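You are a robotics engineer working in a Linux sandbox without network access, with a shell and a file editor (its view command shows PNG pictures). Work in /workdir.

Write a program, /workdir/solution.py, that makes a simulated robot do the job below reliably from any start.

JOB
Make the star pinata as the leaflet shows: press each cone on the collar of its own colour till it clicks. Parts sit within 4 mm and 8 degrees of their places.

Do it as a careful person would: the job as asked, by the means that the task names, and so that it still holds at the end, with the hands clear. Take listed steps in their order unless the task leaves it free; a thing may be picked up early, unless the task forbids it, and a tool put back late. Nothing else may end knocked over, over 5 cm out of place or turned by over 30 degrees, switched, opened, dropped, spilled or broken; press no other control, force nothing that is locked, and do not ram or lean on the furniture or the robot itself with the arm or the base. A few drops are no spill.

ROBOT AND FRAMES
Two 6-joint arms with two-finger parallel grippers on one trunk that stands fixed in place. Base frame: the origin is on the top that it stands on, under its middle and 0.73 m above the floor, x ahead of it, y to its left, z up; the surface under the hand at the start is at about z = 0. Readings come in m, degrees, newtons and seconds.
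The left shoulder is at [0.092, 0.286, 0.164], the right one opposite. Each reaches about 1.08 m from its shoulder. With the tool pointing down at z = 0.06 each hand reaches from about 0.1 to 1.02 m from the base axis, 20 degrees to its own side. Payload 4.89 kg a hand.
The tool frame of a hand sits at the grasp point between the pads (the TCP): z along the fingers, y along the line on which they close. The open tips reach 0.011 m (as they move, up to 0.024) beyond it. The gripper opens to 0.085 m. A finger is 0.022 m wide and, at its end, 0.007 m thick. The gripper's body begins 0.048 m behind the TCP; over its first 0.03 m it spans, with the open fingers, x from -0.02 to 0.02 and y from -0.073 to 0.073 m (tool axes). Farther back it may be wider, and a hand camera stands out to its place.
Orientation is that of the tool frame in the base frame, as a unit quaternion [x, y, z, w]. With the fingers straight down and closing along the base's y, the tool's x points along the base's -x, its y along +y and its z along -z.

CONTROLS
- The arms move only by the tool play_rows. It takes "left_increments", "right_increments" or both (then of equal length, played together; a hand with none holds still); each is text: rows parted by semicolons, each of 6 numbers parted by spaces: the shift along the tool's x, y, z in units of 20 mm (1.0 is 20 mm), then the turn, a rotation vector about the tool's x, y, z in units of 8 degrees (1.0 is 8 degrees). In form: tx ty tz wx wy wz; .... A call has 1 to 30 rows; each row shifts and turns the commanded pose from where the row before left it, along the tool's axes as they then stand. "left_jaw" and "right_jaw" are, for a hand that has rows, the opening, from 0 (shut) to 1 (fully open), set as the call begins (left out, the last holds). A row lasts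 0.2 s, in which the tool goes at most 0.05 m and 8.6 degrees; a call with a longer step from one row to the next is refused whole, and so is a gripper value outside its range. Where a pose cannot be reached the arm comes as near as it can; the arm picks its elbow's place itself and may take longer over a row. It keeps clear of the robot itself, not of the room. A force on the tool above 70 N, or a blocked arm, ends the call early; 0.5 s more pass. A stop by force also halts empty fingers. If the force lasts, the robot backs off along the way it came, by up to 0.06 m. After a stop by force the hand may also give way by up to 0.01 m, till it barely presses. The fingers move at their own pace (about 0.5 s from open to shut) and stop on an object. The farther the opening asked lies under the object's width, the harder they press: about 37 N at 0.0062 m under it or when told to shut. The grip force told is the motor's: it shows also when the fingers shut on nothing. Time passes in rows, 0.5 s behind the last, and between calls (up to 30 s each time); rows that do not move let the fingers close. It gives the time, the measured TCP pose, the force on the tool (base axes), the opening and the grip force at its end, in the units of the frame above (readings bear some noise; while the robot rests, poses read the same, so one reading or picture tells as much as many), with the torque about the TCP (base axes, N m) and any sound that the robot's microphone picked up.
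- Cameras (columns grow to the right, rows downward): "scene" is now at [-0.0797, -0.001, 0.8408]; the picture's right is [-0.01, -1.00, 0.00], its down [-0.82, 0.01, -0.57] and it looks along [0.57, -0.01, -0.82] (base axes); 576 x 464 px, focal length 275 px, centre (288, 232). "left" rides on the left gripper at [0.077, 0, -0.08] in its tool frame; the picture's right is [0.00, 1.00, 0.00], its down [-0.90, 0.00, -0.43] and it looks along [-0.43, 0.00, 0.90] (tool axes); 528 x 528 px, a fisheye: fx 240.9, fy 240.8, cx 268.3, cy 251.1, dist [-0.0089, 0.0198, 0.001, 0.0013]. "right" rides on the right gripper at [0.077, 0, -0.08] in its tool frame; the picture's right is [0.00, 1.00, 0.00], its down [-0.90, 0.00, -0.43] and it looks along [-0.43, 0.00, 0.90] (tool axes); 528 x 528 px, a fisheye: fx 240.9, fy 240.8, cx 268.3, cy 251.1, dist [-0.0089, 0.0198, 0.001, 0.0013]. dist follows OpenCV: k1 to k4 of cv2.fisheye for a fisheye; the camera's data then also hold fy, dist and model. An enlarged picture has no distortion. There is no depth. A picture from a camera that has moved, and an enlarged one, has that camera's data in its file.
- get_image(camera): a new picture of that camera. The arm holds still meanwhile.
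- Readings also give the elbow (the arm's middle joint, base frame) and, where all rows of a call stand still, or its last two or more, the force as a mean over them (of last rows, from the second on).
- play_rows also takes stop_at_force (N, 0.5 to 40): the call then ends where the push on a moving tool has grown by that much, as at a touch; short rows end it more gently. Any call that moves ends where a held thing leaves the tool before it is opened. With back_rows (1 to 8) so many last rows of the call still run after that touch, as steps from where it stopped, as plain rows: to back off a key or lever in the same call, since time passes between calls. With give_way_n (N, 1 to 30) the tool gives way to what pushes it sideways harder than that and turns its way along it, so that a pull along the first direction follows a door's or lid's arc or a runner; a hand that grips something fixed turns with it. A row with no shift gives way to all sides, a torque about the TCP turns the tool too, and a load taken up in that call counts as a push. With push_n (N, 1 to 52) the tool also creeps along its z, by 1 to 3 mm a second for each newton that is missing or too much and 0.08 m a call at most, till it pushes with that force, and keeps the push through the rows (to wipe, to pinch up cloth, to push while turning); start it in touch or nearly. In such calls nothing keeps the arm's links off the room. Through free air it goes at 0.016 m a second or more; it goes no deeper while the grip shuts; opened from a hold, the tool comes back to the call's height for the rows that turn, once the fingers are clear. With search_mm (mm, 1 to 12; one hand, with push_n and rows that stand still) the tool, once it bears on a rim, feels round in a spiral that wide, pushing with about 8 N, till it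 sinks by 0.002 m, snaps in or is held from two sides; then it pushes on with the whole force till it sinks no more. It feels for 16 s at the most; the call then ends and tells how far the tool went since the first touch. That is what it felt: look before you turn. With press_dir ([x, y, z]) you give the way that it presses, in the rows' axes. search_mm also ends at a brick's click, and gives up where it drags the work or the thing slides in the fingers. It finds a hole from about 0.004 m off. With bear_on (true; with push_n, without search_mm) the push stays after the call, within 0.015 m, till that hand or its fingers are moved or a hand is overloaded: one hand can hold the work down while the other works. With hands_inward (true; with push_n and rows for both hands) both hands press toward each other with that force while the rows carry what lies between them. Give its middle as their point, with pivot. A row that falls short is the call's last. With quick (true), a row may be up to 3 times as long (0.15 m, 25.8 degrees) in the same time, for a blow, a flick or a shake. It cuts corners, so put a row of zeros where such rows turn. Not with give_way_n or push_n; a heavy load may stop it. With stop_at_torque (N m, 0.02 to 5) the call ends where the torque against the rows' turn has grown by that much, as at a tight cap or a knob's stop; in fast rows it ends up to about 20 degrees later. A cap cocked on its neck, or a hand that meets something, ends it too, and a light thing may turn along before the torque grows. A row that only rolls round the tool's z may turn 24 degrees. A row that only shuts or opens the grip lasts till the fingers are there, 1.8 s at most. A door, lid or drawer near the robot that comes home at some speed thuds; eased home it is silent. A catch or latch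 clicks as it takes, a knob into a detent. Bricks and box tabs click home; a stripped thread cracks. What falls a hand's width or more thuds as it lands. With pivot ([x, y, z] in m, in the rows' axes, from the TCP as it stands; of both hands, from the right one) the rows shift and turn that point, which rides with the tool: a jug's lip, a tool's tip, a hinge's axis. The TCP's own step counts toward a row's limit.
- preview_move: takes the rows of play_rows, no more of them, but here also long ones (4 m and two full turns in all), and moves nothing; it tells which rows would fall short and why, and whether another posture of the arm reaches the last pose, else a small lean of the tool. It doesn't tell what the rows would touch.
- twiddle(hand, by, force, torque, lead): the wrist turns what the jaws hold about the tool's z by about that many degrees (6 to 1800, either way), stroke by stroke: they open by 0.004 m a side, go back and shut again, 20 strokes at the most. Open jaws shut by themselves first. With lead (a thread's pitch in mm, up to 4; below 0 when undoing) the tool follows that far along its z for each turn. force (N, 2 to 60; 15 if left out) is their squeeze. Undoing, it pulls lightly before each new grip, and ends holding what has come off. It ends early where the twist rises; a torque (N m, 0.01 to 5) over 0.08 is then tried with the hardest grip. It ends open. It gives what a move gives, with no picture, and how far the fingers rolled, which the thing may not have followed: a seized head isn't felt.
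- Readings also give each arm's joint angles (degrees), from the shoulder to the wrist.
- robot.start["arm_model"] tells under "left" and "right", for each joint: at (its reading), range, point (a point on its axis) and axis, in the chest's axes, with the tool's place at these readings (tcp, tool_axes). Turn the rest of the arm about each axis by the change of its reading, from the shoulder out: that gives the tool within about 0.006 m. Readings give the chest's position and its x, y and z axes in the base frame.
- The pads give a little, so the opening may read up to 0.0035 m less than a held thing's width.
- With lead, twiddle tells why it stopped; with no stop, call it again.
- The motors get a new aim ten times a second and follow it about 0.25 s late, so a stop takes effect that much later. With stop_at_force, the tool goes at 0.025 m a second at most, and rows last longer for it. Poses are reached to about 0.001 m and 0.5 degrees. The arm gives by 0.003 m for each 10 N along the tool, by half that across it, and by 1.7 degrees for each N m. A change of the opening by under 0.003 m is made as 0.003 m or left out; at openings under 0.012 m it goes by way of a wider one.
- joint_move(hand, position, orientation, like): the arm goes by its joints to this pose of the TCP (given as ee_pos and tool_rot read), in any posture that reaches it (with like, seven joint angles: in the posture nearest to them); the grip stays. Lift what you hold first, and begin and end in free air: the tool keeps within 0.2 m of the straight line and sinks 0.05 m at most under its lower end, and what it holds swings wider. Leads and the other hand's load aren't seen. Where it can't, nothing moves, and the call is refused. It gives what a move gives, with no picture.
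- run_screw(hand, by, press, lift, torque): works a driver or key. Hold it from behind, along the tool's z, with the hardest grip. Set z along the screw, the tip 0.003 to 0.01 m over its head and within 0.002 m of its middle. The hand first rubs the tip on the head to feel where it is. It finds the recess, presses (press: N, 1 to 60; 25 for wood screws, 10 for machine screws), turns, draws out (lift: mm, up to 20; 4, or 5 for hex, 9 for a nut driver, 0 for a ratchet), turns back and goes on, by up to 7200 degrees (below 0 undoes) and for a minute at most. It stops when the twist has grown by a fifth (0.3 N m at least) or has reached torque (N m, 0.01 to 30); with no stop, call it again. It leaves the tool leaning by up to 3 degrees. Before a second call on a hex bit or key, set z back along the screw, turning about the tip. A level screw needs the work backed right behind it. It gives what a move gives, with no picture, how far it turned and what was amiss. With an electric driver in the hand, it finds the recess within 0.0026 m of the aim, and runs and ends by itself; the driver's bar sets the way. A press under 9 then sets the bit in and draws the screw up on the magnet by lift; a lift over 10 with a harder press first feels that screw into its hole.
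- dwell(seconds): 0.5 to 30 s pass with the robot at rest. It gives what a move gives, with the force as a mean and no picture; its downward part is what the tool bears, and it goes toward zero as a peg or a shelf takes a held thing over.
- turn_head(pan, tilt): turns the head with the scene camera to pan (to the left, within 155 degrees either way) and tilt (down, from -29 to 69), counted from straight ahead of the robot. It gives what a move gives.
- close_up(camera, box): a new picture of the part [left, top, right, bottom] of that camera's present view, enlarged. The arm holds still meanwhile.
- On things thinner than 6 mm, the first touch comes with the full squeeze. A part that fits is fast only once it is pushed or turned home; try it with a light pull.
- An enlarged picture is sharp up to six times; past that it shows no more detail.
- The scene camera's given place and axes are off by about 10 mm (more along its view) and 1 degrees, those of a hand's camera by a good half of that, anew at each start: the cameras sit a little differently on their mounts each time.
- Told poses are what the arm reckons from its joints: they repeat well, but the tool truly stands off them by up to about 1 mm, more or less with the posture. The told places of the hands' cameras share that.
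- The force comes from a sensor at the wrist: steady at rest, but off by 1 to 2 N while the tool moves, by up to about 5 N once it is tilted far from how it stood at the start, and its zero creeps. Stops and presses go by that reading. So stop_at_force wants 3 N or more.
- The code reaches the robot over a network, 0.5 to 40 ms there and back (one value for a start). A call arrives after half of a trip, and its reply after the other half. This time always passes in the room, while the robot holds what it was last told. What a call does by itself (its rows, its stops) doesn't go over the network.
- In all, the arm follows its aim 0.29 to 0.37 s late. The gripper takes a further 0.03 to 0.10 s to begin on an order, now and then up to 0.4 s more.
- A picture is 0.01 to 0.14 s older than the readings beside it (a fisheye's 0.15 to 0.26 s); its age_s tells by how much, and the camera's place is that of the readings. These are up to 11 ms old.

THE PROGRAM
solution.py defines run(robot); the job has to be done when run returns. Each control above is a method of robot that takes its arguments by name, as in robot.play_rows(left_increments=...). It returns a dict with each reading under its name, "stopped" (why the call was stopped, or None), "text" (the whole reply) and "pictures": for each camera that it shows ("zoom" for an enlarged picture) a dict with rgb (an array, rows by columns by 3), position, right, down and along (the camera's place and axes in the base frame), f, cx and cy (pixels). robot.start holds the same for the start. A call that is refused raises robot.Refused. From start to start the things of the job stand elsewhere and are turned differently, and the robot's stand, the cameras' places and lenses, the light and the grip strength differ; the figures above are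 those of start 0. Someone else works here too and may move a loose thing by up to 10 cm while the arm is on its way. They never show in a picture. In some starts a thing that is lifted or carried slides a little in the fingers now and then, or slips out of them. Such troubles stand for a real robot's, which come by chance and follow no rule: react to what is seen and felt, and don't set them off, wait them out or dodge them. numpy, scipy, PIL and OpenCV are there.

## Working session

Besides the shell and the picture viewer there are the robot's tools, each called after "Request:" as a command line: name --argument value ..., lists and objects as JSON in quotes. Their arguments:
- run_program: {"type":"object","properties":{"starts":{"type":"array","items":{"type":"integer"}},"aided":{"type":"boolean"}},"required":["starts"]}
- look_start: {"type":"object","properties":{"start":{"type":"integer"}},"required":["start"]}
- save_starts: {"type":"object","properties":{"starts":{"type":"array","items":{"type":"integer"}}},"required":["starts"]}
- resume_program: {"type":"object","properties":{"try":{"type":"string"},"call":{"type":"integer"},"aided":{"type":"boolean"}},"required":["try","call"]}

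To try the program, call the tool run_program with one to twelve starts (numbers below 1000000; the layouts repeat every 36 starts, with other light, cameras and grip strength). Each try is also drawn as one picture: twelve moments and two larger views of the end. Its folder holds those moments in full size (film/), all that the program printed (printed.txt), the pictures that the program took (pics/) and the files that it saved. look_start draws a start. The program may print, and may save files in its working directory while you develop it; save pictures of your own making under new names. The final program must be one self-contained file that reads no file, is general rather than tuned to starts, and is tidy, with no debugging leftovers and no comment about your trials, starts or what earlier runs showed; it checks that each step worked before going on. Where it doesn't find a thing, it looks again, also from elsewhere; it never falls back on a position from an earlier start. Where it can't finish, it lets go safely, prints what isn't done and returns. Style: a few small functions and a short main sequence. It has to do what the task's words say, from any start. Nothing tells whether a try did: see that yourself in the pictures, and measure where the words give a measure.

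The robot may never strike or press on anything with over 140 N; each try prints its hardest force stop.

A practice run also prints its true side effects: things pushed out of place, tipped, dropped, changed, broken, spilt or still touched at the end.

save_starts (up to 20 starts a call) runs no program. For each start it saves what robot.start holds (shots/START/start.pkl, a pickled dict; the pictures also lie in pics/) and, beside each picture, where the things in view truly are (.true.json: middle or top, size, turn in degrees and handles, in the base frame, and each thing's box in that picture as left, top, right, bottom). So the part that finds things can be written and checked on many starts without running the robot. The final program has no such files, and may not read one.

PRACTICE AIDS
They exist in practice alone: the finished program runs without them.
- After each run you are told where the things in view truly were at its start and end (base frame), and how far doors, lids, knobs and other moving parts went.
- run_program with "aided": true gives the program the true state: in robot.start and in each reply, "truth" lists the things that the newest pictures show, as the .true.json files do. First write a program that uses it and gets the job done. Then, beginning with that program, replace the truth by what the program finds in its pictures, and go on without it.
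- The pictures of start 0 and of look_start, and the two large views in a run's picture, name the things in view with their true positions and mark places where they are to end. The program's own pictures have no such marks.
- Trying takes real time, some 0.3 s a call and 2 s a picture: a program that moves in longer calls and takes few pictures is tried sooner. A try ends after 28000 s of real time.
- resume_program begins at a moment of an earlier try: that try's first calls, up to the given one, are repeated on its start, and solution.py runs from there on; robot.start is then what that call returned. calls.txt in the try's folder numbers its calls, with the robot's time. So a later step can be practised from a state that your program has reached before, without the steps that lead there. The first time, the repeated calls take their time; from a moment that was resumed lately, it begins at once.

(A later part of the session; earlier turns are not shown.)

```bash
cd /workdir && cat src/e_steps.py
```

```text
# ---------------------------------------------------------------- handling things

# The grip for pressing: the fingers lean toward the tip, so the camera sees mouth and collar.
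GRIP = frame(pitch=30) @ DOWN
GAP = 0.042    # how far from its seat a cone is lined up


def raised(pose, by=0.07):
    return moved(pose, by * UP)


def workplace(cell):
    """Where the ball is worked on: between the cradles, in line with a gap between them."""
    return cell.things['board'][:3, 3] + [0.075, 0, BALL_HEIGHT - BOARD_TOP]


def nearer_hand(cell, pose):
    return 'left' if pose[1, 3] > workplace(cell)[1] else 'right'


def rest(cell, hand, leaflet_goal=None):
    """Takes a hand out of the way, clear of the leaflet stand where it is and is going to be."""
    def clearance(pose):
        return min([clear(pose)] + [leaflet_gap(hand, pose, stand) + 0.005 for stand in stands])

    side, clear = SIDE[hand], cell.clearance(hand)
    stands = [stand for stand in (cell.things.get('leaflet'), leaflet_goal) if stand is not None]
    goal = choose([frame((x, y * side, 0.27), 90 * side) @ DOWN for y, x
                   in product((0.38, 0.34, 0.3, 0.26, 0.22), (0.54, 0.46, 0.6))], clearance, 0.025)
    if not close_to(cell.tool(hand), goal, 0.01, 5):
        cell.travel(hand, goal)


def squeeze(cell, hand, width):
    """Closes the fingers step by step on a thing at most this wide; a hard grip dents a cone."""
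    aim = width
    cell.jaws(hand, aim)
    while cell.grip_force(hand) < 14 and aim > width / 2:
        if cell.grip_force(hand) < 5:
            aim -= 0.0032
        else:    # the fingers make no step under 3 mm, so they go back first
            aim = min(aim - 0.001, cell.opening(hand) - 0.0045)
            cell.jaws(hand, aim + 0.005)
        cell.jaws(hand, aim)
    if cell.grip_force(hand) < 10 or cell.opening(hand) < width / 2:
        raise Trouble(f'the {hand} hand has no grip')


def grasp(cell, hand, grip, width, opening=None, leeway=0.004):
    """Lowers the open hand to a grip and closes it on a thing of this width."""
    cell.move(hand, moved(grip, -0.04 * grip[:3, 2] if grip[2, 3] > 0.2 else 0.04 * UP), opening=opening)
    short = cell.feel(hand, grip)
    if short > leeway:
        raise Trouble(f'the {hand} hand met something')
    if short > 0.002:    # the fingertips reach farther as they close
        cell.shift(hand, 0.006 * UP)
    squeeze(cell, hand, width)


def let_go(cell, hand, way=UP):
    """Opens the hand and draws it clear."""
    cell.jaws(hand, max(OPEN, cell.opening(hand)))
    cell.held.pop(hand, None)
    cell.shift(hand, 0.07 * way)


def relax(cell, hand, idle):
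    """Gives way until the hand no longer presses."""
    for _ in range(8):
        load = cell.force(hand) - idle
        if norm(load) < 3:
            return
        cell.shift(hand, load * 0.0003)


def carry_leaflet(cell, goal):
    """Takes the leaflet stand by its top edge and slides it to the goal."""
    def clearance(option):
        hand, grip = option
        at, to = cell.things['leaflet'] @ grip, goal @ grip
        return min(around[hand](at, at @ back), free[hand](*line(at, to, 0.04), to @ back))

    for hand in SIDE:
        rest(cell, hand, goal)
    back = frame((0, 0, -0.06))
    grips = [FACE @ frame((-0.003, along, FACE_HEIGHT - 0.012), roll=lean) @ frame(yaw=yaw) @ DOWN
             for along, lean, yaw in product((0, -0.05, 0.05, -0.1, 0.1, -0.15, 0.15),
                                             (0, -20, 20, -40, 40), (90, -90))]
    around = {hand: cell.clearance(hand, 0.085) for hand in SIDE}
    free = {hand: cell.clearance(hand, 0.085, ['leaflet']) for hand in SIDE}
    hand, grip = choose([(hand, grip) for grip in grips for hand in SIDE], clearance)
    cell.travel(hand, cell.things['leaflet'] @ grip @ back, 0.085)
    grasp(cell, hand, cell.things['leaflet'] @ grip, 0.002)
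    cell.move(hand, raised(cell.tool(hand), 0.003))
    cell.move(hand, raised(goal @ grip, 0.003), 0.008)
    cell.move(hand, goal @ grip)
    cell.things['leaflet'] = goal
    let_go(cell, hand, -cell.tool(hand)[:3, 2])
    rest(cell, hand)


def place_leaflet(cell, goal, leeway):
    """Gets the leaflet stand to the goal, unless it stands within leeway of it."""
    def in_place():
        if look_for(cell, ['leaflet']):
            raise Trouble('the leaflet is not in sight')
        return close_to(cell.things['leaflet'], goal, leeway, 400 * leeway)

    if not in_place():
        carry_leaflet(cell, goal)
        if not in_place():
            raise Trouble('the leaflet did not follow')


def place_for_leaflet(cell):
    """Where the leaflet stand is to be during the work: there is little room between the arms."""
    def room(place):
        points = placed(place, surface_of('leaflet', ()))
        gaps = [leaflet_gap(hand, cell.things['board'] @ frame((x, y * side, 0.04), 90 * side) @ GRIP, place)
                for hand, side in SIDE.items() for x, y in product((-0.06, 0.12), (0.1, 0.2, 0.28))]
        gaps += [cdist(points, cell.surface(name)).min() - 0.01 for name in ORDER if name in cell.things]
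        gaps += [cell.things['board'][0, 3] - FOOTPRINT['board'][0] - points[:, 0].max()]
        return min(gaps) + 0.006 * (place is home)

    home = cell.things['leaflet']
    return choose([home] + [frame((x, 0, 0)) for x in np.arange(0.17, 0.225, 0.005)], room, 0.012)


def best_grip(cell, hand, colour, grips):
    """The first of these grips on a loose cone that is clear, and its clearance."""
    cone, clear = levelled(cell.things[colour]), cell.clearance(hand, NARROW, [colour])

    def clearance(grip):
        return clear(*[raised(cone @ grip, by) for by in (0, 0.035, 0.07)])
    grip = choose(grips, clearance, 0.008)
    return grip, clearance(grip)


def measure_held(cell, hand):
    """Notes how the cone lies in the fingers. Returns the picture, which shows its mouth."""
    colour, in_hand = cell.held[hand]
    cone = cell.tool(hand) @ in_hand
    picture = cell.photo(hand, placed(cone, MOUTH_VIEW))
    cone, share = fit(picture, parts_of(colour, ()), cone, GRIPPED)
    if share < 0.3:
        raise Trouble(f'the {colour} cone is not in the hand as it should be')
    cell.held[hand] = colour, inv(cell.tool(hand)) @ cone
    return picture


def pick_up(cell, hand, colour, grips):
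    """Takes a loose cone with the best of these grips and lifts it clear."""
    for _ in range(4):
        grip, _ = best_grip(cell, hand, colour, grips)
        cell.travel(hand, view_of_cone(cell, hand, colour, heading(grip @ DOWN)), OPEN)
        if look_at(cell, hand, colour):
            break
    else:
        raise Trouble(f'the {colour} cone does not keep still')
    cone, (grip, _) = levelled(cell.things[colour]), best_grip(cell, hand, colour, grips)
    # A lying cone is gripped level with the middle of its mouth, so the fingertips stay free.
    goal = raised(cone @ grip, 0.001 + max(0, cone[2, :3] @ MOUTH))
    if apart(cell.tool(hand), goal)[1] > 20:
        cell.travel(hand, raised(goal))
    grasp(cell, hand, goal, 0.037 - 0.38 * grip[0, 3], NARROW, leeway=0.01)
    tool = cell.tool(hand)
    cell.held[hand] = colour, inv(tool) @ levelled(cell.things.pop(colour))
    # A cone that reaches into another's mouth is drawn out along its axis first.
    clear, axis = cell.clearance(hand), unit(cone[:3, 0] * [1, 1, 0])
    ways = [moved(tool, slide * axis + 0.003 * UP) for slide in (0, -0.02, 0.02, -0.04, 0.04)]
    way = choose(ways, lambda way: clear(*line(way, raised(way, 0.05), 0.01)), 0.003)
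    cell.follow(hand, line(tool, way, 0.01) + line(way, raised(way, 0.05), 0.01))
    if grip is GRIP:    # other grips hide the mouth from the camera
        measure_held(cell, hand)


def put_aside(cell, hand):
    """Lays the held cone beside the row of cradles, where it is easy to take again."""
    colour, in_hand = cell.held[hand]
    side, clear = SIDE[hand], cell.clearance(hand, OPEN)
    spots = [*product([-0.148], (0.28, 0.31), [90]), *product((-0.1, -0.04, 0.02), [0.44], (0, 30, 60))]
    places = [at_rest(cell, cell.things['board'] @ frame((x, y * side, 0), yaw * side))
              for x, y, yaw in spots]
    place = choose(places, lambda place: clear(place @ inv(in_hand), place @ GRIP), 0.012)
    cell.travel(hand, raised(place @ inv(in_hand), 0.03))
    cell.feel(hand, raised(place @ inv(in_hand), -0.002))
    cell.things[colour] = cell.tool(hand) @ in_hand
    let_go(cell, hand)


def move_aside(cell, colour):
    """Takes a cone by any grip that is clear, and lays it aside."""
    grips = [frame((along, 0, 0), turn, lean) @ DOWN for along, lean, turn
             in product((0, -0.012, 0.012), (30, 10, -10, -30, 45, -45), (0, 180))]
    near = nearer_hand(cell, cell.things[colour])
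    hand = choose([near, OTHER[near]], lambda hand: best_grip(cell, hand, colour, grips)[1], 0.002)
    pick_up(cell, hand, colour, grips)
    put_aside(cell, hand)
    rest(cell, hand)


def turn_ball(cell, hand, goal):
    """Takes the ball by its top collar and sets it to the goal."""
    def ends(yaw):
        grip = frame((0, 0, 0.087), yaw) @ DOWN
        ball = frame(cell.things['ball'][:3, 3], heading(cell.things['ball']))
        return ball @ grip, goal @ grip

    for _ in range(3):
        clear = cell.clearance(hand, OPEN, ['ball'])
        yaw = choose(range(0, 360, 20), lambda yaw: clear(*line(*ends(yaw), 0.04)), 0.05)
        cell.travel(hand, raised(ends(yaw)[0], 0.09), OPEN)
        if look_at(cell, hand, 'ball'):
            break
    else:
        raise Trouble('the ball does not keep still')
    start, end = ends(yaw)
    grasp(cell, hand, start, 0.046)
    lift = 0.005 if apart(start, end)[0] > 0.015 else 0
    up = raised(start, lift + end[2, 3] - start[2, 3])
    there = moved(up, (end - up)[:3, 3] * [1, 1, 0])
    cell.follow(hand, line(start, up, 0.005) + line(up, there, 0.012)
                + line(there, raised(end, lift), 0.012) + [end])
    cell.things['ball'] = goal
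    let_go(cell, hand)


def hold_ball(cell, hand, colour):
    """Turns the collar of this colour toward the other hand and grips the ball opposite it."""
    goal = frame(workplace(cell), -90 * SIDE[hand] - BEARING[colour])
    opposite = next(c for c in BEARING if BEARING[c] == (BEARING[colour] + 180) % 360)
    grip = SEAT[opposite] @ frame((-0.019 if opposite in cell.seated else -0.036, 0, 0)) @ GRIP

    for _ in range(3):
        if not close_to(cell.things['ball'], goal, 0.01, 4):
            turn_ball(cell, hand, goal)
        cell.travel(hand, raised(cell.things['ball'] @ grip, 0.1), OPEN)
        if look_at(cell, hand, 'ball') and close_to(cell.things['ball'], goal, 0.01, 4):
            return grasp(cell, hand, cell.things['ball'] @ grip, 0.046)
    raise Trouble('the ball does not stay in place')


def facing_collar(cell, hand, colour):
    """The pose on the ball at which a cone is lined up; on top, rolled to where the arm has room."""
    def clearance(pose):
        tool = cell.things['ball'] @ pose @ GRIP
        return clear(tool, tool @ frame((0, 0, -0.07)))

    clear = cell.clearance(hand, None, ['ball', colour])
    rolls = range(0, 360, 15) if colour == 'pink' else [0]
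    return choose([SEAT[colour] @ frame((GAP, 0, 0), roll=roll) for roll in rolls], clearance, 0.1)


def line_up(cell, hand):
    """Brings the held cone before its collar, until a picture shows both on one axis."""
    colour = cell.held[hand][0]
    facing = facing_collar(cell, hand, colour)
    cell.travel(hand, cell.things['ball'] @ facing @ inv(cell.held[hand][1]))
    for _ in range(3):
        picture, parts = measure_held(cell, hand), [(colour, SEAT[colour], FLANK)]
        if colour == 'pink':    # its collar does not stand out against the ball; the side cones do
            picture, parts = cell.photo(hand), parts_of('ball', cell.seated)[:-1]
        ball, share = fit(picture, parts, cell.things['ball'], NUDGED)
        if share < 0.3:
            raise Trouble(f'the {colour} collar is not before the cone')
        cell.things['ball'] = ball
        goal = ball @ facing @ inv(cell.held[hand][1])
        lined_up = close_to(cell.tool(hand), goal, 0.004, 4)
        cell.move(hand, goal, 0.005)
        if lined_up:
            return


def push_home(cell, hand):
    """Pushes the lined-up cone onto its collar. Tells whether it clicked."""
    outward = (cell.things['ball'] @ SEAT[cell.held[hand][0]])[:3, 0]
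    start, idle, cell.heard = cell.tool(hand), cell.force(hand), ''
    over_collar = cell.feel(hand, moved(start, -GAP * outward)) < 0.02
    for _ in range(20 if over_collar else 0):
        load = cell.force(hand) - idle
        if 'snap' in cell.heard or load @ outward > 45:
            break
        sideways = load - (load @ outward) * outward
        cell.shift(hand, 0.0001 * sideways - 0.0025 * outward)
    relax(cell, hand, idle)
    if 'snap' not in cell.heard:
        cell.move(hand, start, 0.005)
    return 'snap' in cell.heard


def on_collar(cell, camera, colour, leeway=(0.004, 8)):
    """Whether a picture shows the cone on its collar, as far as that view can tell."""
    ball = cell.things['ball']
    around = ball[:3, 3] + 0.11 * unit(grid(*[(-1, 0, 1)] * 3))
    picture = cell.photo(camera, np.vstack([around, placed(ball @ SEAT[colour], rings(CONE)[-1])]))
    cell.things['ball'], _ = fit(picture, parts_of('ball', cell.seated), ball, STANDING)
    seat = cell.things['ball'] @ SEAT[colour]
    _, y, z = placed(inv(seat), picture.pose[:3, 3])
    seat = seat @ frame(roll=np.degrees(np.arctan2(-y, z)))
    cone, share = fit(picture, parts_of(colour, ()), seat, ON_COLLAR)
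    return share > 0.4 and close_to(cone, seat, *leeway)


def check_seat(cell, hand, colour):
    """Notes a cone as seated if it did not pop off, and the hand's or the head's camera shows it."""
    cell.seated.append(colour)
    if 'pop' in cell.heard or not on_collar(cell, hand, colour):
        rest(cell, hand)
        if 'pop' in cell.heard or not on_collar(cell, 'scene', colour):
            cell.seated.remove(colour)
            raise Trouble(f'the {colour} cone does not sit right')


def clear_the_way(cell, colour):
    """Moves aside stray cones that could roll off the board, or are in the ball's or hand's way."""
    way = np.linspace(cell.things['ball'][:2, 3], workplace(cell)[:2], 8)
    for name in reversed(ORDER):
        if name in cell.things and not cradled(cell, cell.things[name]):
            cone, hand = cell.things[name], nearer_hand(cell, cell.things[colour])
            teeters = name != colour and -0.012 < within_board(cell, placed(cone, MOUTH)) < 0.018
            swept = (norm(cone[:2, 3] - way[-1]) < STAR_RADIUS + 0.06
                     or cdist(cell.surface(name)[:, :2], way).min() < 0.12)
            hinders = (cdist(cell.surface(name), cell.surface(colour)).min() < 0.035
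                       and best_grip(cell, hand, colour, [GRIP])[1] < -0.003)
            if teeters or swept or hinders:
                move_aside(cell, name)


def take_from_collar(cell, hand, colour):
    """Grips a cone that sits loosely on its collar, and draws it off."""
    facing = cell.things['ball'] @ facing_collar(cell, hand, colour)
    cone = cell.things[colour] = facing @ frame((0.004 - GAP, 0, 0))
    try:
        cell.travel(hand, raised(cone @ GRIP, 0.1), OPEN)
    finally:
        del cell.things[colour]
    grasp(cell, hand, cone @ GRIP, 0.037)
    cell.held[hand] = colour, inv(cell.tool(hand)) @ cone
    cell.move(hand, facing @ GRIP, 0.005)


def take_cone(cell, colour):
    """Gets a cone into one hand, with the ball ready for it. Returns that hand."""
    lost = 'ball' in cell.things and colour not in cell.things
    perched = lost and on_collar(cell, 'scene', colour, (0.009, 9))
    if not perched:
        survey(cell)
        if colour not in cell.things:
            raise Trouble(f'the {colour} cone is nowhere to be seen')
        clear_the_way(cell, colour)
    hand = nearer_hand(cell, cell.things['ball'] @ SEAT[colour] if perched else cell.things[colour])
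    if colour != 'pink':
        hold_ball(cell, OTHER[hand], colour)
    if perched:
        take_from_collar(cell, hand, colour)
    else:
        pick_up(cell, hand, colour, [GRIP])
    return hand


def fit_cone(cell, colour):
    """Presses one cone onto its collar."""
    hand = take_cone(cell, colour)
    for _ in range(3):
        line_up(cell, hand)
        if push_home(cell, hand):
            break
    else:
        raise Trouble(f'the {colour} cone does not click')
    let_go(cell, hand, UP if colour != 'pink' else -cell.tool(hand)[:3, 2])
    check_seat(cell, hand, colour)
    free_hands(cell)


def get_ready(cell):
    """Finds everything and calibrates the cameras."""
    if look_for(cell, ['board', 'leaflet']):
        raise Trouble('the board or the leaflet is not in sight')
    free_hands(cell)
    survey(cell)
    calibrate(cell)
    look_for(cell, ['board', 'leaflet'])


def free_hands(cell):
    """Has both hands lay down or let go of what they hold, and takes them out of the way."""
    for hand in SIDE:
        if hand in cell.held and cell.grip_force(hand) > 5:
            put_aside(cell, hand)
        elif hand in cell.held or cell.tool(hand)[2, 3] < 0.2 or cell.opening(hand) < 0.06:
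            let_go(cell, hand)
    for hand in SIDE:
        rest(cell, hand)


def attempt(cell, step, *arguments):
    """Tries a step several times. Tells whether it worked."""
    for again in range(6):
        try:
            if again:
                free_hands(cell)
            step(cell, *arguments)
            return True
        except (Trouble, cell.robot.Refused) as trouble:
            print('Trouble:', trouble)
    return False


def run(robot):
    cell = Cell(robot)
    if attempt(cell, get_ready):
        home = cell.things['leaflet']
        if not attempt(cell, place_leaflet, place_for_leaflet(cell), 0.008):
            print('The leaflet is not where the arms have the most room; they go round it.')
        for colour in ORDER:
            if not attempt(cell, fit_cone, colour):
                break
        attempt(cell, free_hands)
        if not attempt(cell, place_leaflet, home, 0.025):
            print('Not done: the leaflet is not back in its place.')
    attempt(cell, free_hands)
    missing = [colour for colour in ORDER if colour not in cell.seated]
    print('Not done: ' + ', '.join(missing) if missing else 'The star is complete.')
```

Request:
run_program --starts '[1067,1066,1042,1056,1057,1060,1069,1036,1040,1103,1044,1045]'

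```text
start 1067: the program ran to its end; ended at 845 s after 453 calls; force stops 0; side effects: none; picture: runs/035_start1067/film.png
truly, at the start (base frame, m): pinata ball middle [0.604, 0.063, 0.068], turned 78.0 degrees; red cone middle [0.565, -0.241, 0.037], turned 90.0 degrees; yellow cone middle [0.655, 0.345, 0.037], turned 90.0 degrees; blue cone middle [0.475, 0.345, 0.037], turned 90.0 degrees; orange cone middle [0.565, 0.345, 0.037], turned 90.0 degrees; green cone middle [0.655, -0.241, 0.037], turned 90.0 degrees; purple cone middle [0.475, -0.241, 0.037], turned 90.0 degrees; pink cone middle [0.343, 0.343, 0.022], turned -103.0 degrees; pinata leaflet middle [0.197, -0.004, 0.133], turned 96.0 degrees; pinata board middle [0.535, 0.052, 0.019], turned 90.0 degrees
truly, at the end (base frame, m): pinata ball middle [0.61, 0.055, 0.068], turned 29.0 degrees; red cone middle [0.736, 0.125, 0.067], turned 119.0 degrees; yellow cone middle [0.612, 0.199, 0.067], turned -1.0 degrees; blue cone middle [0.487, 0.128, 0.067], turned 56.0 degrees; orange cone middle [0.485, -0.016, 0.067], turned -61.0 degrees; green cone middle [0.609, -0.089, 0.067], turned -1.0 degrees; purple cone middle [0.734, -0.019, 0.067], turned 59.0 degrees; pink cone middle [0.61, 0.055, 0.196], turned 132.0 degrees; coconut bar middle [0.56, -0.641, 0.009], turned 5.0 degrees; milk fudge middle [0.42, -0.651, 0.009], turned -4.0 degrees; pinata board middle [0.535, 0.052, 0.019], turned 90.0 degrees; pink gift box right inner wall middle [0.53, -0.718, 0.001], turned to 0.0 degrees (shut 90.0, open 0.0)
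truly, parts that move: pink gift box right inner wall turns from 90 (shut) to 0 (open) degrees: 0 at the start, 0 to 0 on the way, 0 at the end
Trouble: the left hand did not get there (stopped in row 8 (left hand): the held thing left the tool; the commanded pose is now the measured one)
The star is complete.

start 1066: the program ran to its end; ended at 713 s after 387 calls; force stops 0; side effects: none; picture: runs/035_start1066/film.png
truly, at the start (base frame, m): pinata ball middle [0.437, 0.127, 0.068], turned 38.0 degrees; red cone middle [0.565, -0.241, 0.037], turned 90.0 degrees; yellow cone middle [0.655, 0.345, 0.037], turned 90.0 degrees; blue cone middle [0.475, 0.345, 0.037], turned 90.0 degrees; orange cone middle [0.565, 0.345, 0.037], turned 90.0 degrees; green cone middle [0.655, -0.241, 0.037], turned 90.0 degrees; purple cone middle [0.475, -0.241, 0.037], turned 90.0 degrees; pink cone middle [0.397, 0.352, 0.027], turned -119.0 degrees; pinata board middle [0.535, 0.052, 0.019], turned 90.0 degrees; pinata leaflet middle [0.203, -0.002, 0.133], turned 90.0 degrees
truly, at the end (base frame, m): pinata ball middle [0.609, 0.05, 0.068], turned 29.0 degrees; red cone middle [0.734, 0.12, 0.067], turned 119.0 degrees; yellow cone middle [0.611, 0.193, 0.067], turned 179.0 degrees; blue cone middle [0.485, 0.123, 0.067], turned -119.0 degrees; orange cone middle [0.483, -0.02, 0.067], turned -61.0 degrees; green cone middle [0.607, -0.094, 0.067], turned -1.0 degrees; purple cone middle [0.732, -0.024, 0.067], turned 59.0 degrees; pink cone middle [0.609, 0.05, 0.196], turned 167.0 degrees; coconut bar middle [0.56, -0.641, 0.009], turned 5.0 degrees; milk fudge middle [0.42, -0.651, 0.009], turned -4.0 degrees; pinata board middle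 [0.535, 0.052, 0.019], turned 90.0 degrees; pink gift box right inner wall middle [0.53, -0.718, 0.001], turned to 0.0 degrees (shut 90.0, open 0.0)
truly, parts that move: pink gift box right inner wall turns from 90 (shut) to 0 (open) degrees: 0 at the start, 0 to 0 on the way, 0 at the end
Trouble: the right hand has no grip
The star is complete.

start 1042: the program ran to its end; ended at 34 s after 39 calls; force stops 0; side effects: none; picture: runs/035_start1042/film.png
truly, at the start (base frame, m): pinata ball middle [0.626, 0.005, 0.068], turned -110.0 degrees; red cone middle [0.565, -0.341, 0.037], turned 90.0 degrees; yellow cone middle [0.655, 0.245, 0.037], turned 90.0 degrees; blue cone middle [0.475, 0.245, 0.037], turned 90.0 degrees; orange cone middle [0.565, 0.245, 0.037], turned 90.0 degrees; green cone middle [0.655, -0.341, 0.037], turned 90.0 degrees; purple cone middle [0.475, -0.341, 0.037], turned 90.0 degrees; pink cone middle [0.384, 0.228, 0.027], turned -79.0 degrees; pinata board middle [0.535, -0.048, 0.019], turned 90.0 degrees
truly, at the end (base frame, m): pinata ball middle [0.626, 0.005, 0.068], turned -110.0 degrees; red cone middle [0.565, -0.341, 0.037], turned 90.0 degrees; yellow cone middle [0.655, 0.245, 0.037], turned 90.0 degrees; blue cone middle [0.475, 0.245, 0.037], turned 90.0 degrees; orange cone middle [0.565, 0.245, 0.037], turned 90.0 degrees; green cone middle [0.655, -0.341, 0.037], turned 90.0 degrees; purple cone middle [0.475, -0.341, 0.037], turned 90.0 degrees; pink cone middle [0.384, 0.228, 0.027], turned -79.0 degrees; pinata board middle [0.535, -0.048, 0.019], turned 90.0 degrees; coconut bar middle [0.56, -0.741, 0.009], turned 5.0 degrees
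Trouble: the ball is not in sight
Trouble: the ball is not in sight
Trouble: the ball is not in sight
Trouble: the ball is not in sight
Trouble: the ball is not in sight
Trouble: the ball is not in sight
Not done: blue, yellow, orange, red, purple, green, pink

start 1056: the program ran to its end; ended at 726 s after 388 calls; force stops 0; side effects: none; picture: runs/035_start1056/film.png
truly, at the start (base frame, m): pinata ball middle [0.58, 0.026, 0.068], turned -148.0 degrees; red cone middle [0.515, -0.291, 0.037], turned 90.0 degrees; yellow cone middle [0.605, 0.295, 0.037], turned 90.0 degrees; blue cone middle [0.425, 0.295, 0.037], turned 90.0 degrees; orange cone middle [0.515, 0.295, 0.037], turned 90.0 degrees; green cone middle [0.605, -0.291, 0.037], turned 90.0 degrees; purple cone middle [0.425, -0.291, 0.037], turned 90.0 degrees; pink cone middle [0.366, 0.13, 0.027], turned -91.0 degrees; pinata board middle [0.485, 0.002, 0.019], turned 90.0 degrees
truly, at the end (base frame, m): pinata ball middle [0.562, 0.003, 0.068], turned 30.0 degrees; red cone middle [0.687, 0.074, 0.067], turned -60.0 degrees; yellow cone middle [0.563, 0.147, 0.067], turned -1.0 degrees; blue cone middle [0.438, 0.076, 0.067], turned -120.0 degrees; orange cone middle [0.437, -0.067, 0.067], turned 119.0 degrees; green cone middle [0.561, -0.14, 0.067], turned 180.0 degrees; purple cone middle [0.686, -0.07, 0.067], turned -120.0 degrees; pink cone middle [0.562, 0.003, 0.196], turned 149.0 degrees; pinata board middle [0.485, 0.002, 0.019], turned 90.0 degrees
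The star is complete.

start 1057: the program ran to its end; ended at 689 s after 396 calls; force stops 0; side effects: none; picture: runs/035_start1057/film.png
truly, at the start (base frame, m): pinata ball middle [0.429, -0.042, 0.068], turned -9.0 degrees; red cone middle [0.515, -0.291, 0.037], turned 90.0 degrees; yellow cone middle [0.605, 0.295, 0.037], turned 90.0 degrees; blue cone middle [0.425, 0.295, 0.037], turned 90.0 degrees; orange cone middle [0.515, 0.295, 0.037], turned 90.0 degrees; green cone middle [0.605, -0.291, 0.037], turned 90.0 degrees; purple cone middle [0.425, -0.291, 0.037], turned 90.0 degrees; pink cone middle [0.324, 0.139, 0.024], turned 31.0 degrees; pinata board middle [0.485, 0.002, 0.019], turned 90.0 degrees
truly, at the end (base frame, m): pinata ball middle [0.558, 0.004, 0.068], turned 31.0 degrees; red cone middle [0.682, 0.077, 0.067], turned 121.0 degrees; yellow cone middle [0.557, 0.148, 0.067], turned -179.0 degrees; blue cone middle [0.433, 0.074, 0.067], turned -119.0 degrees; orange cone middle [0.435, -0.069, 0.067], turned -59.0 degrees; green cone middle [0.56, -0.14, 0.067], turned 1.0 degrees; purple cone middle [0.684, -0.067, 0.067], turned 61.0 degrees; pink cone middle [0.558, 0.004, 0.196], turned 135.0 degrees; pinata board middle [0.485, 0.002, 0.019], turned 90.0 degrees
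The star is complete.

start 1060: the program ran to its end; ended at 854 s after 458 calls; force stops 0; side effects: none; picture: runs/035_start1060/film.png
truly, at the start (base frame, m): pinata ball middle [0.567, 0.078, 0.068], turned 156.0 degrees; red cone middle [0.515, -0.291, 0.037], turned 90.0 degrees; yellow cone middle [0.605, 0.295, 0.037], turned 90.0 degrees; blue cone middle [0.425, 0.295, 0.037], turned 90.0 degrees; orange cone middle [0.515, 0.295, 0.037], turned 90.0 degrees; green cone middle [0.605, -0.291, 0.037], turned 90.0 degrees; purple cone middle [0.425, -0.291, 0.037], turned 90.0 degrees; pink cone middle [0.404, 0.128, 0.027], turned -134.0 degrees; pinata board middle [0.485, 0.002, 0.019], turned 90.0 degrees
truly, at the end (base frame, m): pinata ball middle [0.562, 0.005, 0.068], turned 29.0 degrees; red cone middle [0.688, 0.076, 0.067], turned -61.0 degrees; yellow cone middle [0.564, 0.149, 0.067], turned -1.0 degrees; blue cone middle [0.438, 0.078, 0.067], turned 59.0 degrees; orange cone middle [0.437, -0.066, 0.067], turned 119.0 degrees; green cone middle [0.561, -0.139, 0.067], turned 179.0 degrees; purple cone middle [0.686, -0.068, 0.067], turned -121.0 degrees; pink cone middle [0.562, 0.005, 0.196], turned 149.0 degrees; coconut bar middle [0.51, -0.691, 0.009], turned 5.0 degrees; pinata board middle [0.485, 0.002, 0.019], turned 90.0 degrees; milk fudge middle [0.37, -0.701, 0.009], turned -4.0 degrees
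The star is complete.

start 1069: the program ran to its end; ended at 688 s after 361 calls; force stops 0; side effects: none; picture: runs/035_start1069/film.png
truly, at the start (base frame, m): pinata ball middle [0.516, 0.023, 0.068], turned -2.0 degrees; red cone middle [0.515, -0.241, 0.037], turned 90.0 degrees; yellow cone middle [0.605, 0.345, 0.037], turned 90.0 degrees; blue cone middle [0.425, 0.345, 0.037], turned 90.0 degrees; orange cone middle [0.515, 0.345, 0.037], turned 90.0 degrees; green cone middle [0.605, -0.241, 0.037], turned 90.0 degrees; purple cone middle [0.425, -0.241, 0.037], turned 90.0 degrees; pink cone middle [0.613, 0.168, 0.027], turned -45.0 degrees; pinata board middle [0.485, 0.052, 0.019], turned 90.0 degrees
truly, at the end (base frame, m): pinata ball middle [0.561, 0.052, 0.068], turned 30.0 degrees; red cone middle [0.686, 0.123, 0.067], turned 120.0 degrees; yellow cone middle [0.561, 0.195, 0.067], turned 0.0 degrees; blue cone middle [0.437, 0.124, 0.067], turned -119.0 degrees; orange cone middle [0.436, -0.02, 0.067], turned 120.0 degrees; green cone middle [0.56, -0.092, 0.067], turned 180.0 degrees; purple cone middle [0.685, -0.021, 0.067], turned -120.0 degrees; pink cone middle [0.334, 0.372, 0.023], turned 143.0 degrees; pinata board middle [0.485, 0.052, 0.019], turned 90.0 degrees; coconut bar middle [0.51, -0.641, 0.009], turned 5.0 degrees
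Trouble: the left hand has no clear way
Trouble: the left hand has no clear way
Trouble: the left hand has no clear way
Trouble: the left hand has no clear way
Trouble: the left hand has no clear way
Trouble: the left hand has no clear way
Not done: pink

start 1036: the program ran to its end; ended at 669 s after 366 calls; force stops 0; side effects: none; picture: runs/035_start1036/film.png
truly, at the start (base frame, m): pinata ball middle [0.466, 0.041, 0.068], turned 36.0 degrees; red cone middle [0.515, -0.291, 0.037], turned 90.0 degrees; yellow cone middle [0.605, 0.295, 0.037], turned 90.0 degrees; blue cone middle [0.425, 0.295, 0.037], turned 90.0 degrees; orange cone middle [0.515, 0.295, 0.037], turned 90.0 degrees; green cone middle [0.605, -0.291, 0.037], turned 90.0 degrees; purple cone middle [0.425, -0.291, 0.037], turned 90.0 degrees; pink cone middle [0.314, 0.155, 0.03], turned -150.0 degrees; pinata board middle [0.485, 0.002, 0.019], turned 90.0 degrees
truly, at the end (base frame, m): pinata ball middle [0.559, 0.002, 0.068], turned 29.0 degrees; red cone middle [0.685, 0.072, 0.067], turned 119.0 degrees; yellow cone middle [0.562, 0.146, 0.067], turned 179.0 degrees; blue cone middle [0.436, 0.076, 0.067], turned -118.0 degrees; orange cone middle [0.434, -0.067, 0.067], turned -61.0 degrees; green cone middle [0.557, -0.142, 0.067], turned -1.0 degrees; purple cone middle [0.683, -0.072, 0.067], turned 59.0 degrees; pink cone middle [0.559, 0.002, 0.196], turned 134.0 degrees; pinata board middle [0.485, 0.002, 0.019], turned 90.0 degrees
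The star is complete.

start 1040: the program ran to its end; ended at 825 s after 416 calls; force stops 0; side effects: none; picture: runs/035_start1040/film.png
truly, at the start (base frame, m): pinata ball middle [0.446, -0.045, 0.068], turned 44.0 degrees; red cone middle [0.515, -0.291, 0.037], turned 90.0 degrees; yellow cone middle [0.605, 0.295, 0.037], turned 90.0 degrees; blue cone middle [0.425, 0.295, 0.037], turned 90.0 degrees; orange cone middle [0.515, 0.295, 0.037], turned 90.0 degrees; green cone middle [0.605, -0.291, 0.037], turned 90.0 degrees; purple cone middle [0.425, -0.291, 0.037], turned 90.0 degrees; pink cone middle [0.586, 0.122, 0.027], turned -167.0 degrees; pinata board middle [0.485, 0.002, 0.019], turned 90.0 degrees; pinata leaflet middle [0.186, -0.134, 0.133], turned 91.0 degrees
truly, at the end (base frame, m): pinata ball middle [0.561, 0.001, 0.068], turned 30.0 degrees; red cone middle [0.686, 0.072, 0.067], turned 120.0 degrees; yellow cone middle [0.562, 0.144, 0.067], turned 180.0 degrees; blue cone middle [0.437, 0.073, 0.067], turned -118.0 degrees; orange cone middle [0.436, -0.071, 0.067], turned -60.0 degrees; green cone middle [0.561, -0.143, 0.067], turned 0.0 degrees; purple cone middle [0.685, -0.072, 0.067], turned 60.0 degrees; pink cone middle [0.561, 0.001, 0.196], turned 151.0 degrees; pinata board middle [0.485, 0.002, 0.019], turned 90.0 degrees; pinata leaflet middle [0.189, -0.131, 0.133], turned 92.0 degrees
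Trouble: the left hand did not get there (stopped in row 9 (left hand): the held thing left the tool; the commanded pose is now the measured one)
Trouble: the left hand did not get there (stopped in row 4 (left hand): the held thing left the tool; the commanded pose is now the measured one)
The star is complete.

start 1103: the program ran to its end; ended at 672 s after 369 calls; force stops 0; side effects: none; picture: runs/035_start1103/film.png
truly, at the start (base frame, m): pinata ball middle [0.604, 0.063, 0.068], turned 78.0 degrees; red cone middle [0.565, -0.241, 0.037], turned 90.0 degrees; yellow cone middle [0.655, 0.345, 0.037], turned 90.0 degrees; blue cone middle [0.475, 0.345, 0.037], turned 90.0 degrees; orange cone middle [0.565, 0.345, 0.037], turned 90.0 degrees; green cone middle [0.655, -0.241, 0.037], turned 90.0 degrees; purple cone middle [0.475, -0.241, 0.037], turned 90.0 degrees; pink cone middle [0.343, 0.343, 0.022], turned -103.0 degrees; pinata leaflet middle [0.197, -0.004, 0.133], turned 96.0 degrees; pinata board middle [0.535, 0.052, 0.019], turned 90.0 degrees
truly, at the end (base frame, m): pinata ball middle [0.611, 0.051, 0.068], turned 29.0 degrees; red cone middle [0.737, 0.12, 0.067], turned -61.0 degrees; yellow cone middle [0.615, 0.194, 0.067], turned -1.0 degrees; blue cone middle [0.488, 0.125, 0.067], turned 58.0 degrees; orange cone middle [0.485, -0.019, 0.067], turned 119.0 degrees; green cone middle [0.608, -0.093, 0.067], turned 179.0 degrees; purple cone middle [0.734, -0.024, 0.067], turned -121.0 degrees; pink cone middle [0.611, 0.051, 0.196], turned 142.0 degrees; pinata board middle [0.535, 0.052, 0.019], turned 90.0 degrees; coconut bar middle [0.56, -0.641, 0.009], turned 5.0 degrees; milk fudge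 middle [0.42, -0.651, 0.009], turned -4.0 degrees; pink gift box right inner wall middle [0.53, -0.718, 0.001], turned to 0.0 degrees (shut 90.0, open 0.0)
truly, parts that move: pink gift box right inner wall turns from 90 (shut) to 0 (open) degrees: 0 at the start, 0 to 0 on the way, 0 at the end
The star is complete.

start 1044: the program ran to its end; ended at 722 s after 408 calls; force stops 0; side effects: none; picture: runs/035_start1044/film.png
truly, at the start (base frame, m): pinata ball middle [0.431, 0.049, 0.068], turned 40.0 degrees; red cone middle [0.565, -0.341, 0.037], turned 90.0 degrees; yellow cone middle [0.655, 0.245, 0.037], turned 90.0 degrees; blue cone middle [0.475, 0.245, 0.037], turned 90.0 degrees; orange cone middle [0.565, 0.245, 0.037], turned 90.0 degrees; green cone middle [0.655, -0.341, 0.037], turned 90.0 degrees; purple cone middle [0.475, -0.341, 0.037], turned 90.0 degrees; pink cone middle [0.382, 0.269, 0.025], turned -9.0 degrees; pinata board middle [0.535, -0.048, 0.019], turned 90.0 degrees; pinata leaflet middle [0.183, 0.001, 0.133], turned 86.0 degrees
truly, at the end (base frame, m): pinata ball middle [0.608, -0.048, 0.068], turned 30.0 degrees; red cone middle [0.733, 0.024, 0.067], turned -60.0 degrees; yellow cone middle [0.609, 0.096, 0.067], turned 0.0 degrees; blue cone middle [0.484, 0.025, 0.067], turned 58.0 degrees; orange cone middle [0.483, -0.119, 0.067], turned 120.0 degrees; green cone middle [0.607, -0.192, 0.067], turned 180.0 degrees; purple cone middle [0.732, -0.12, 0.067], turned -120.0 degrees; pink cone middle [0.608, -0.048, 0.196], turned 150.0 degrees; pinata board middle [0.535, -0.048, 0.019], turned 90.0 degrees; coconut bar middle [0.56, -0.741, 0.009], turned 5.0 degrees
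The star is complete.

start 1045: the program ran to its end; ended at 844 s after 439 calls; force stops 0; side effects: none; picture: runs/035_start1045/film.png
truly, at the start (base frame, m): pinata ball middle [0.46, 0.116, 0.068], turned 77.0 degrees; red cone middle [0.565, -0.241, 0.037], turned 90.0 degrees; yellow cone middle [0.655, 0.345, 0.037], turned 90.0 degrees; blue cone middle [0.475, 0.345, 0.037], turned 90.0 degrees; orange cone middle [0.565, 0.345, 0.037], turned 90.0 degrees; green cone middle [0.655, -0.241, 0.037], turned 90.0 degrees; purple cone middle [0.475, -0.241, 0.037], turned 90.0 degrees; pink cone middle [0.7, 0.202, 0.023], turned -18.0 degrees; pinata board middle [0.535, 0.052, 0.019], turned 90.0 degrees; pinata leaflet middle [0.221, 0.118, 0.133], turned 94.0 degrees
truly, at the end (base frame, m): pinata ball middle [0.608, 0.052, 0.068], turned 30.0 degrees; red cone middle [0.732, 0.124, 0.067], turned 120.0 degrees; yellow cone middle [0.607, 0.196, 0.067], turned -180.0 degrees; blue cone middle [0.483, 0.124, 0.067], turned -120.0 degrees; orange cone middle [0.483, -0.02, 0.067], turned -60.0 degrees; green cone middle [0.608, -0.092, 0.067], turned 0.0 degrees; purple cone middle [0.733, -0.019, 0.067], turned 60.0 degrees; pink cone middle [0.608, 0.052, 0.196], turned 133.0 degrees; pinata board middle [0.535, 0.052, 0.019], turned 90.0 degrees; coconut bar middle [0.56, -0.641, 0.009], turned 5.0 degrees; milk fudge middle [0.42, -0.651, 0.009], turned -4.0 degrees; pinata leaflet middle [0.219, 0.117, 0.133], turned 95.0 degrees; pink gift box right inner wall middle [0.53, -0.718, 0.001], turned to 0.0 degrees (shut 90.0, open 0.0)
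truly, parts that move: pink gift box right inner wall turns from 90 (shut) to 0 (open) degrees: 0 at the start, 0 to 0 on the way, 0 at the end
Trouble: the leaflet did not follow
The star is complete.
```

View /workdir/runs/035_start1042/film.png

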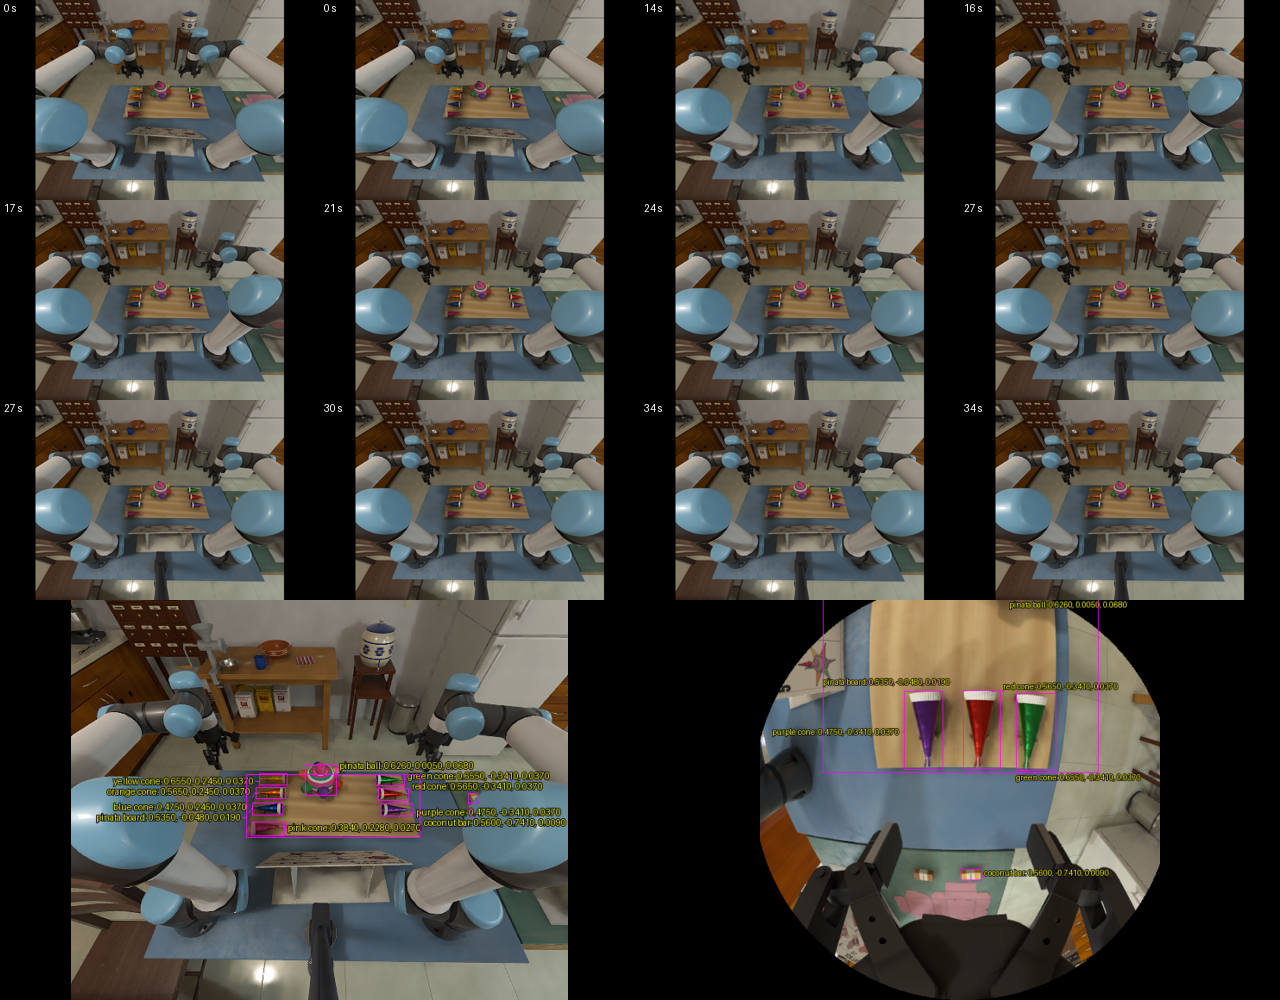

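```bash
cd /workdir && ls runs/035_start1042 runs/035_start1042/pics && cat runs/035_start1042/calls.txt | cut -c1-200
```

```text
runs/035_start1042:
calls.txt
film
film.png
pics
printed.txt
solution.py

runs/035_start1042/pics:
000_left.json
000_left.png
000_right.json
000_right.png
000_scene.json
000_scene.png
001_scene.json
001_scene.png
005_zoom.json
005_zoom.png
006_left.json
006_left.png
008_right.json
008_right.png
009_scene.json
009_scene.png
010_zoom.json
010_zoom.png
011_scene.json
011_scene.png
013_zoom.json
013_zoom.png
014_left.json
014_left.png
015_right.json
015_right.png
016_scene.json
016_scene.png
017_zoom.json
017_zoom.png
018_scene.json
018_scene.png
019_zoom.json
019_zoom.png
020_left.json
020_left.png
021_right.json
021_right.png
022_scene.json
022_scene.png
023_zoom.json
023_zoom.png
024_scene.json
024_scene.png
025_zoom.json
025_zoom.png
026_left.json
026_left.png
027_right.json
027_right.png
028_scene.json
028_scene.png
029_zoom.json
029_zoom.png
030_scene.json
030_scene.png
031_zoom.json
031_zoom.png
032_left.json
032_left.png
033_right.json
033_right.png
034_scene.json
034_scene.png
035_zoom.json
035_zoom.png
036_scene.json
036_scene.png
037_zoom.json
037_zoom.png
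038_left.json
038_left.png
039_right.json
039_right.png
040_scene.json
040_scene.png
041_zoom.json
041_zoom.png
1 0.0 s get_image
2 4.5 s play_rows
3 8.8 s play_rows
4 8.8 s close_up
5 14.1 s get_image
6 15.0 s get_image
7 15.8 s get_image
8 16.4 s close_up
9 16.6 s get_image
10 18.7 s play_rows
11 18.7 s close_up
12 20.6 s get_image
13 20.9 s get_image
14 21.1 s get_image
15 21.3 s close_up
16 21.4 s get_image
17 21.7 s close_up
18 23.6 s get_image
19 23.9 s get_image
20 24.1 s get_image
21 24.2 s close_up
22 24.4 s get_image
23 24.7 s close_up
24 26.6 s get_image
25 26.9 s get_image
26 27.1 s get_image
27 27.3 s close_up
28 27.5 s get_image
29 27.8 s close_up
30 29.9 s get_image
31 30.2 s get_image
32 30.5 s get_image
33 30.6 s close_up
34 30.8 s get_image
35 31.2 s close_up
36 33.4 s get_image
37 33.7 s get_image
38 34.0 s get_image
39 34.1 s close_up
```

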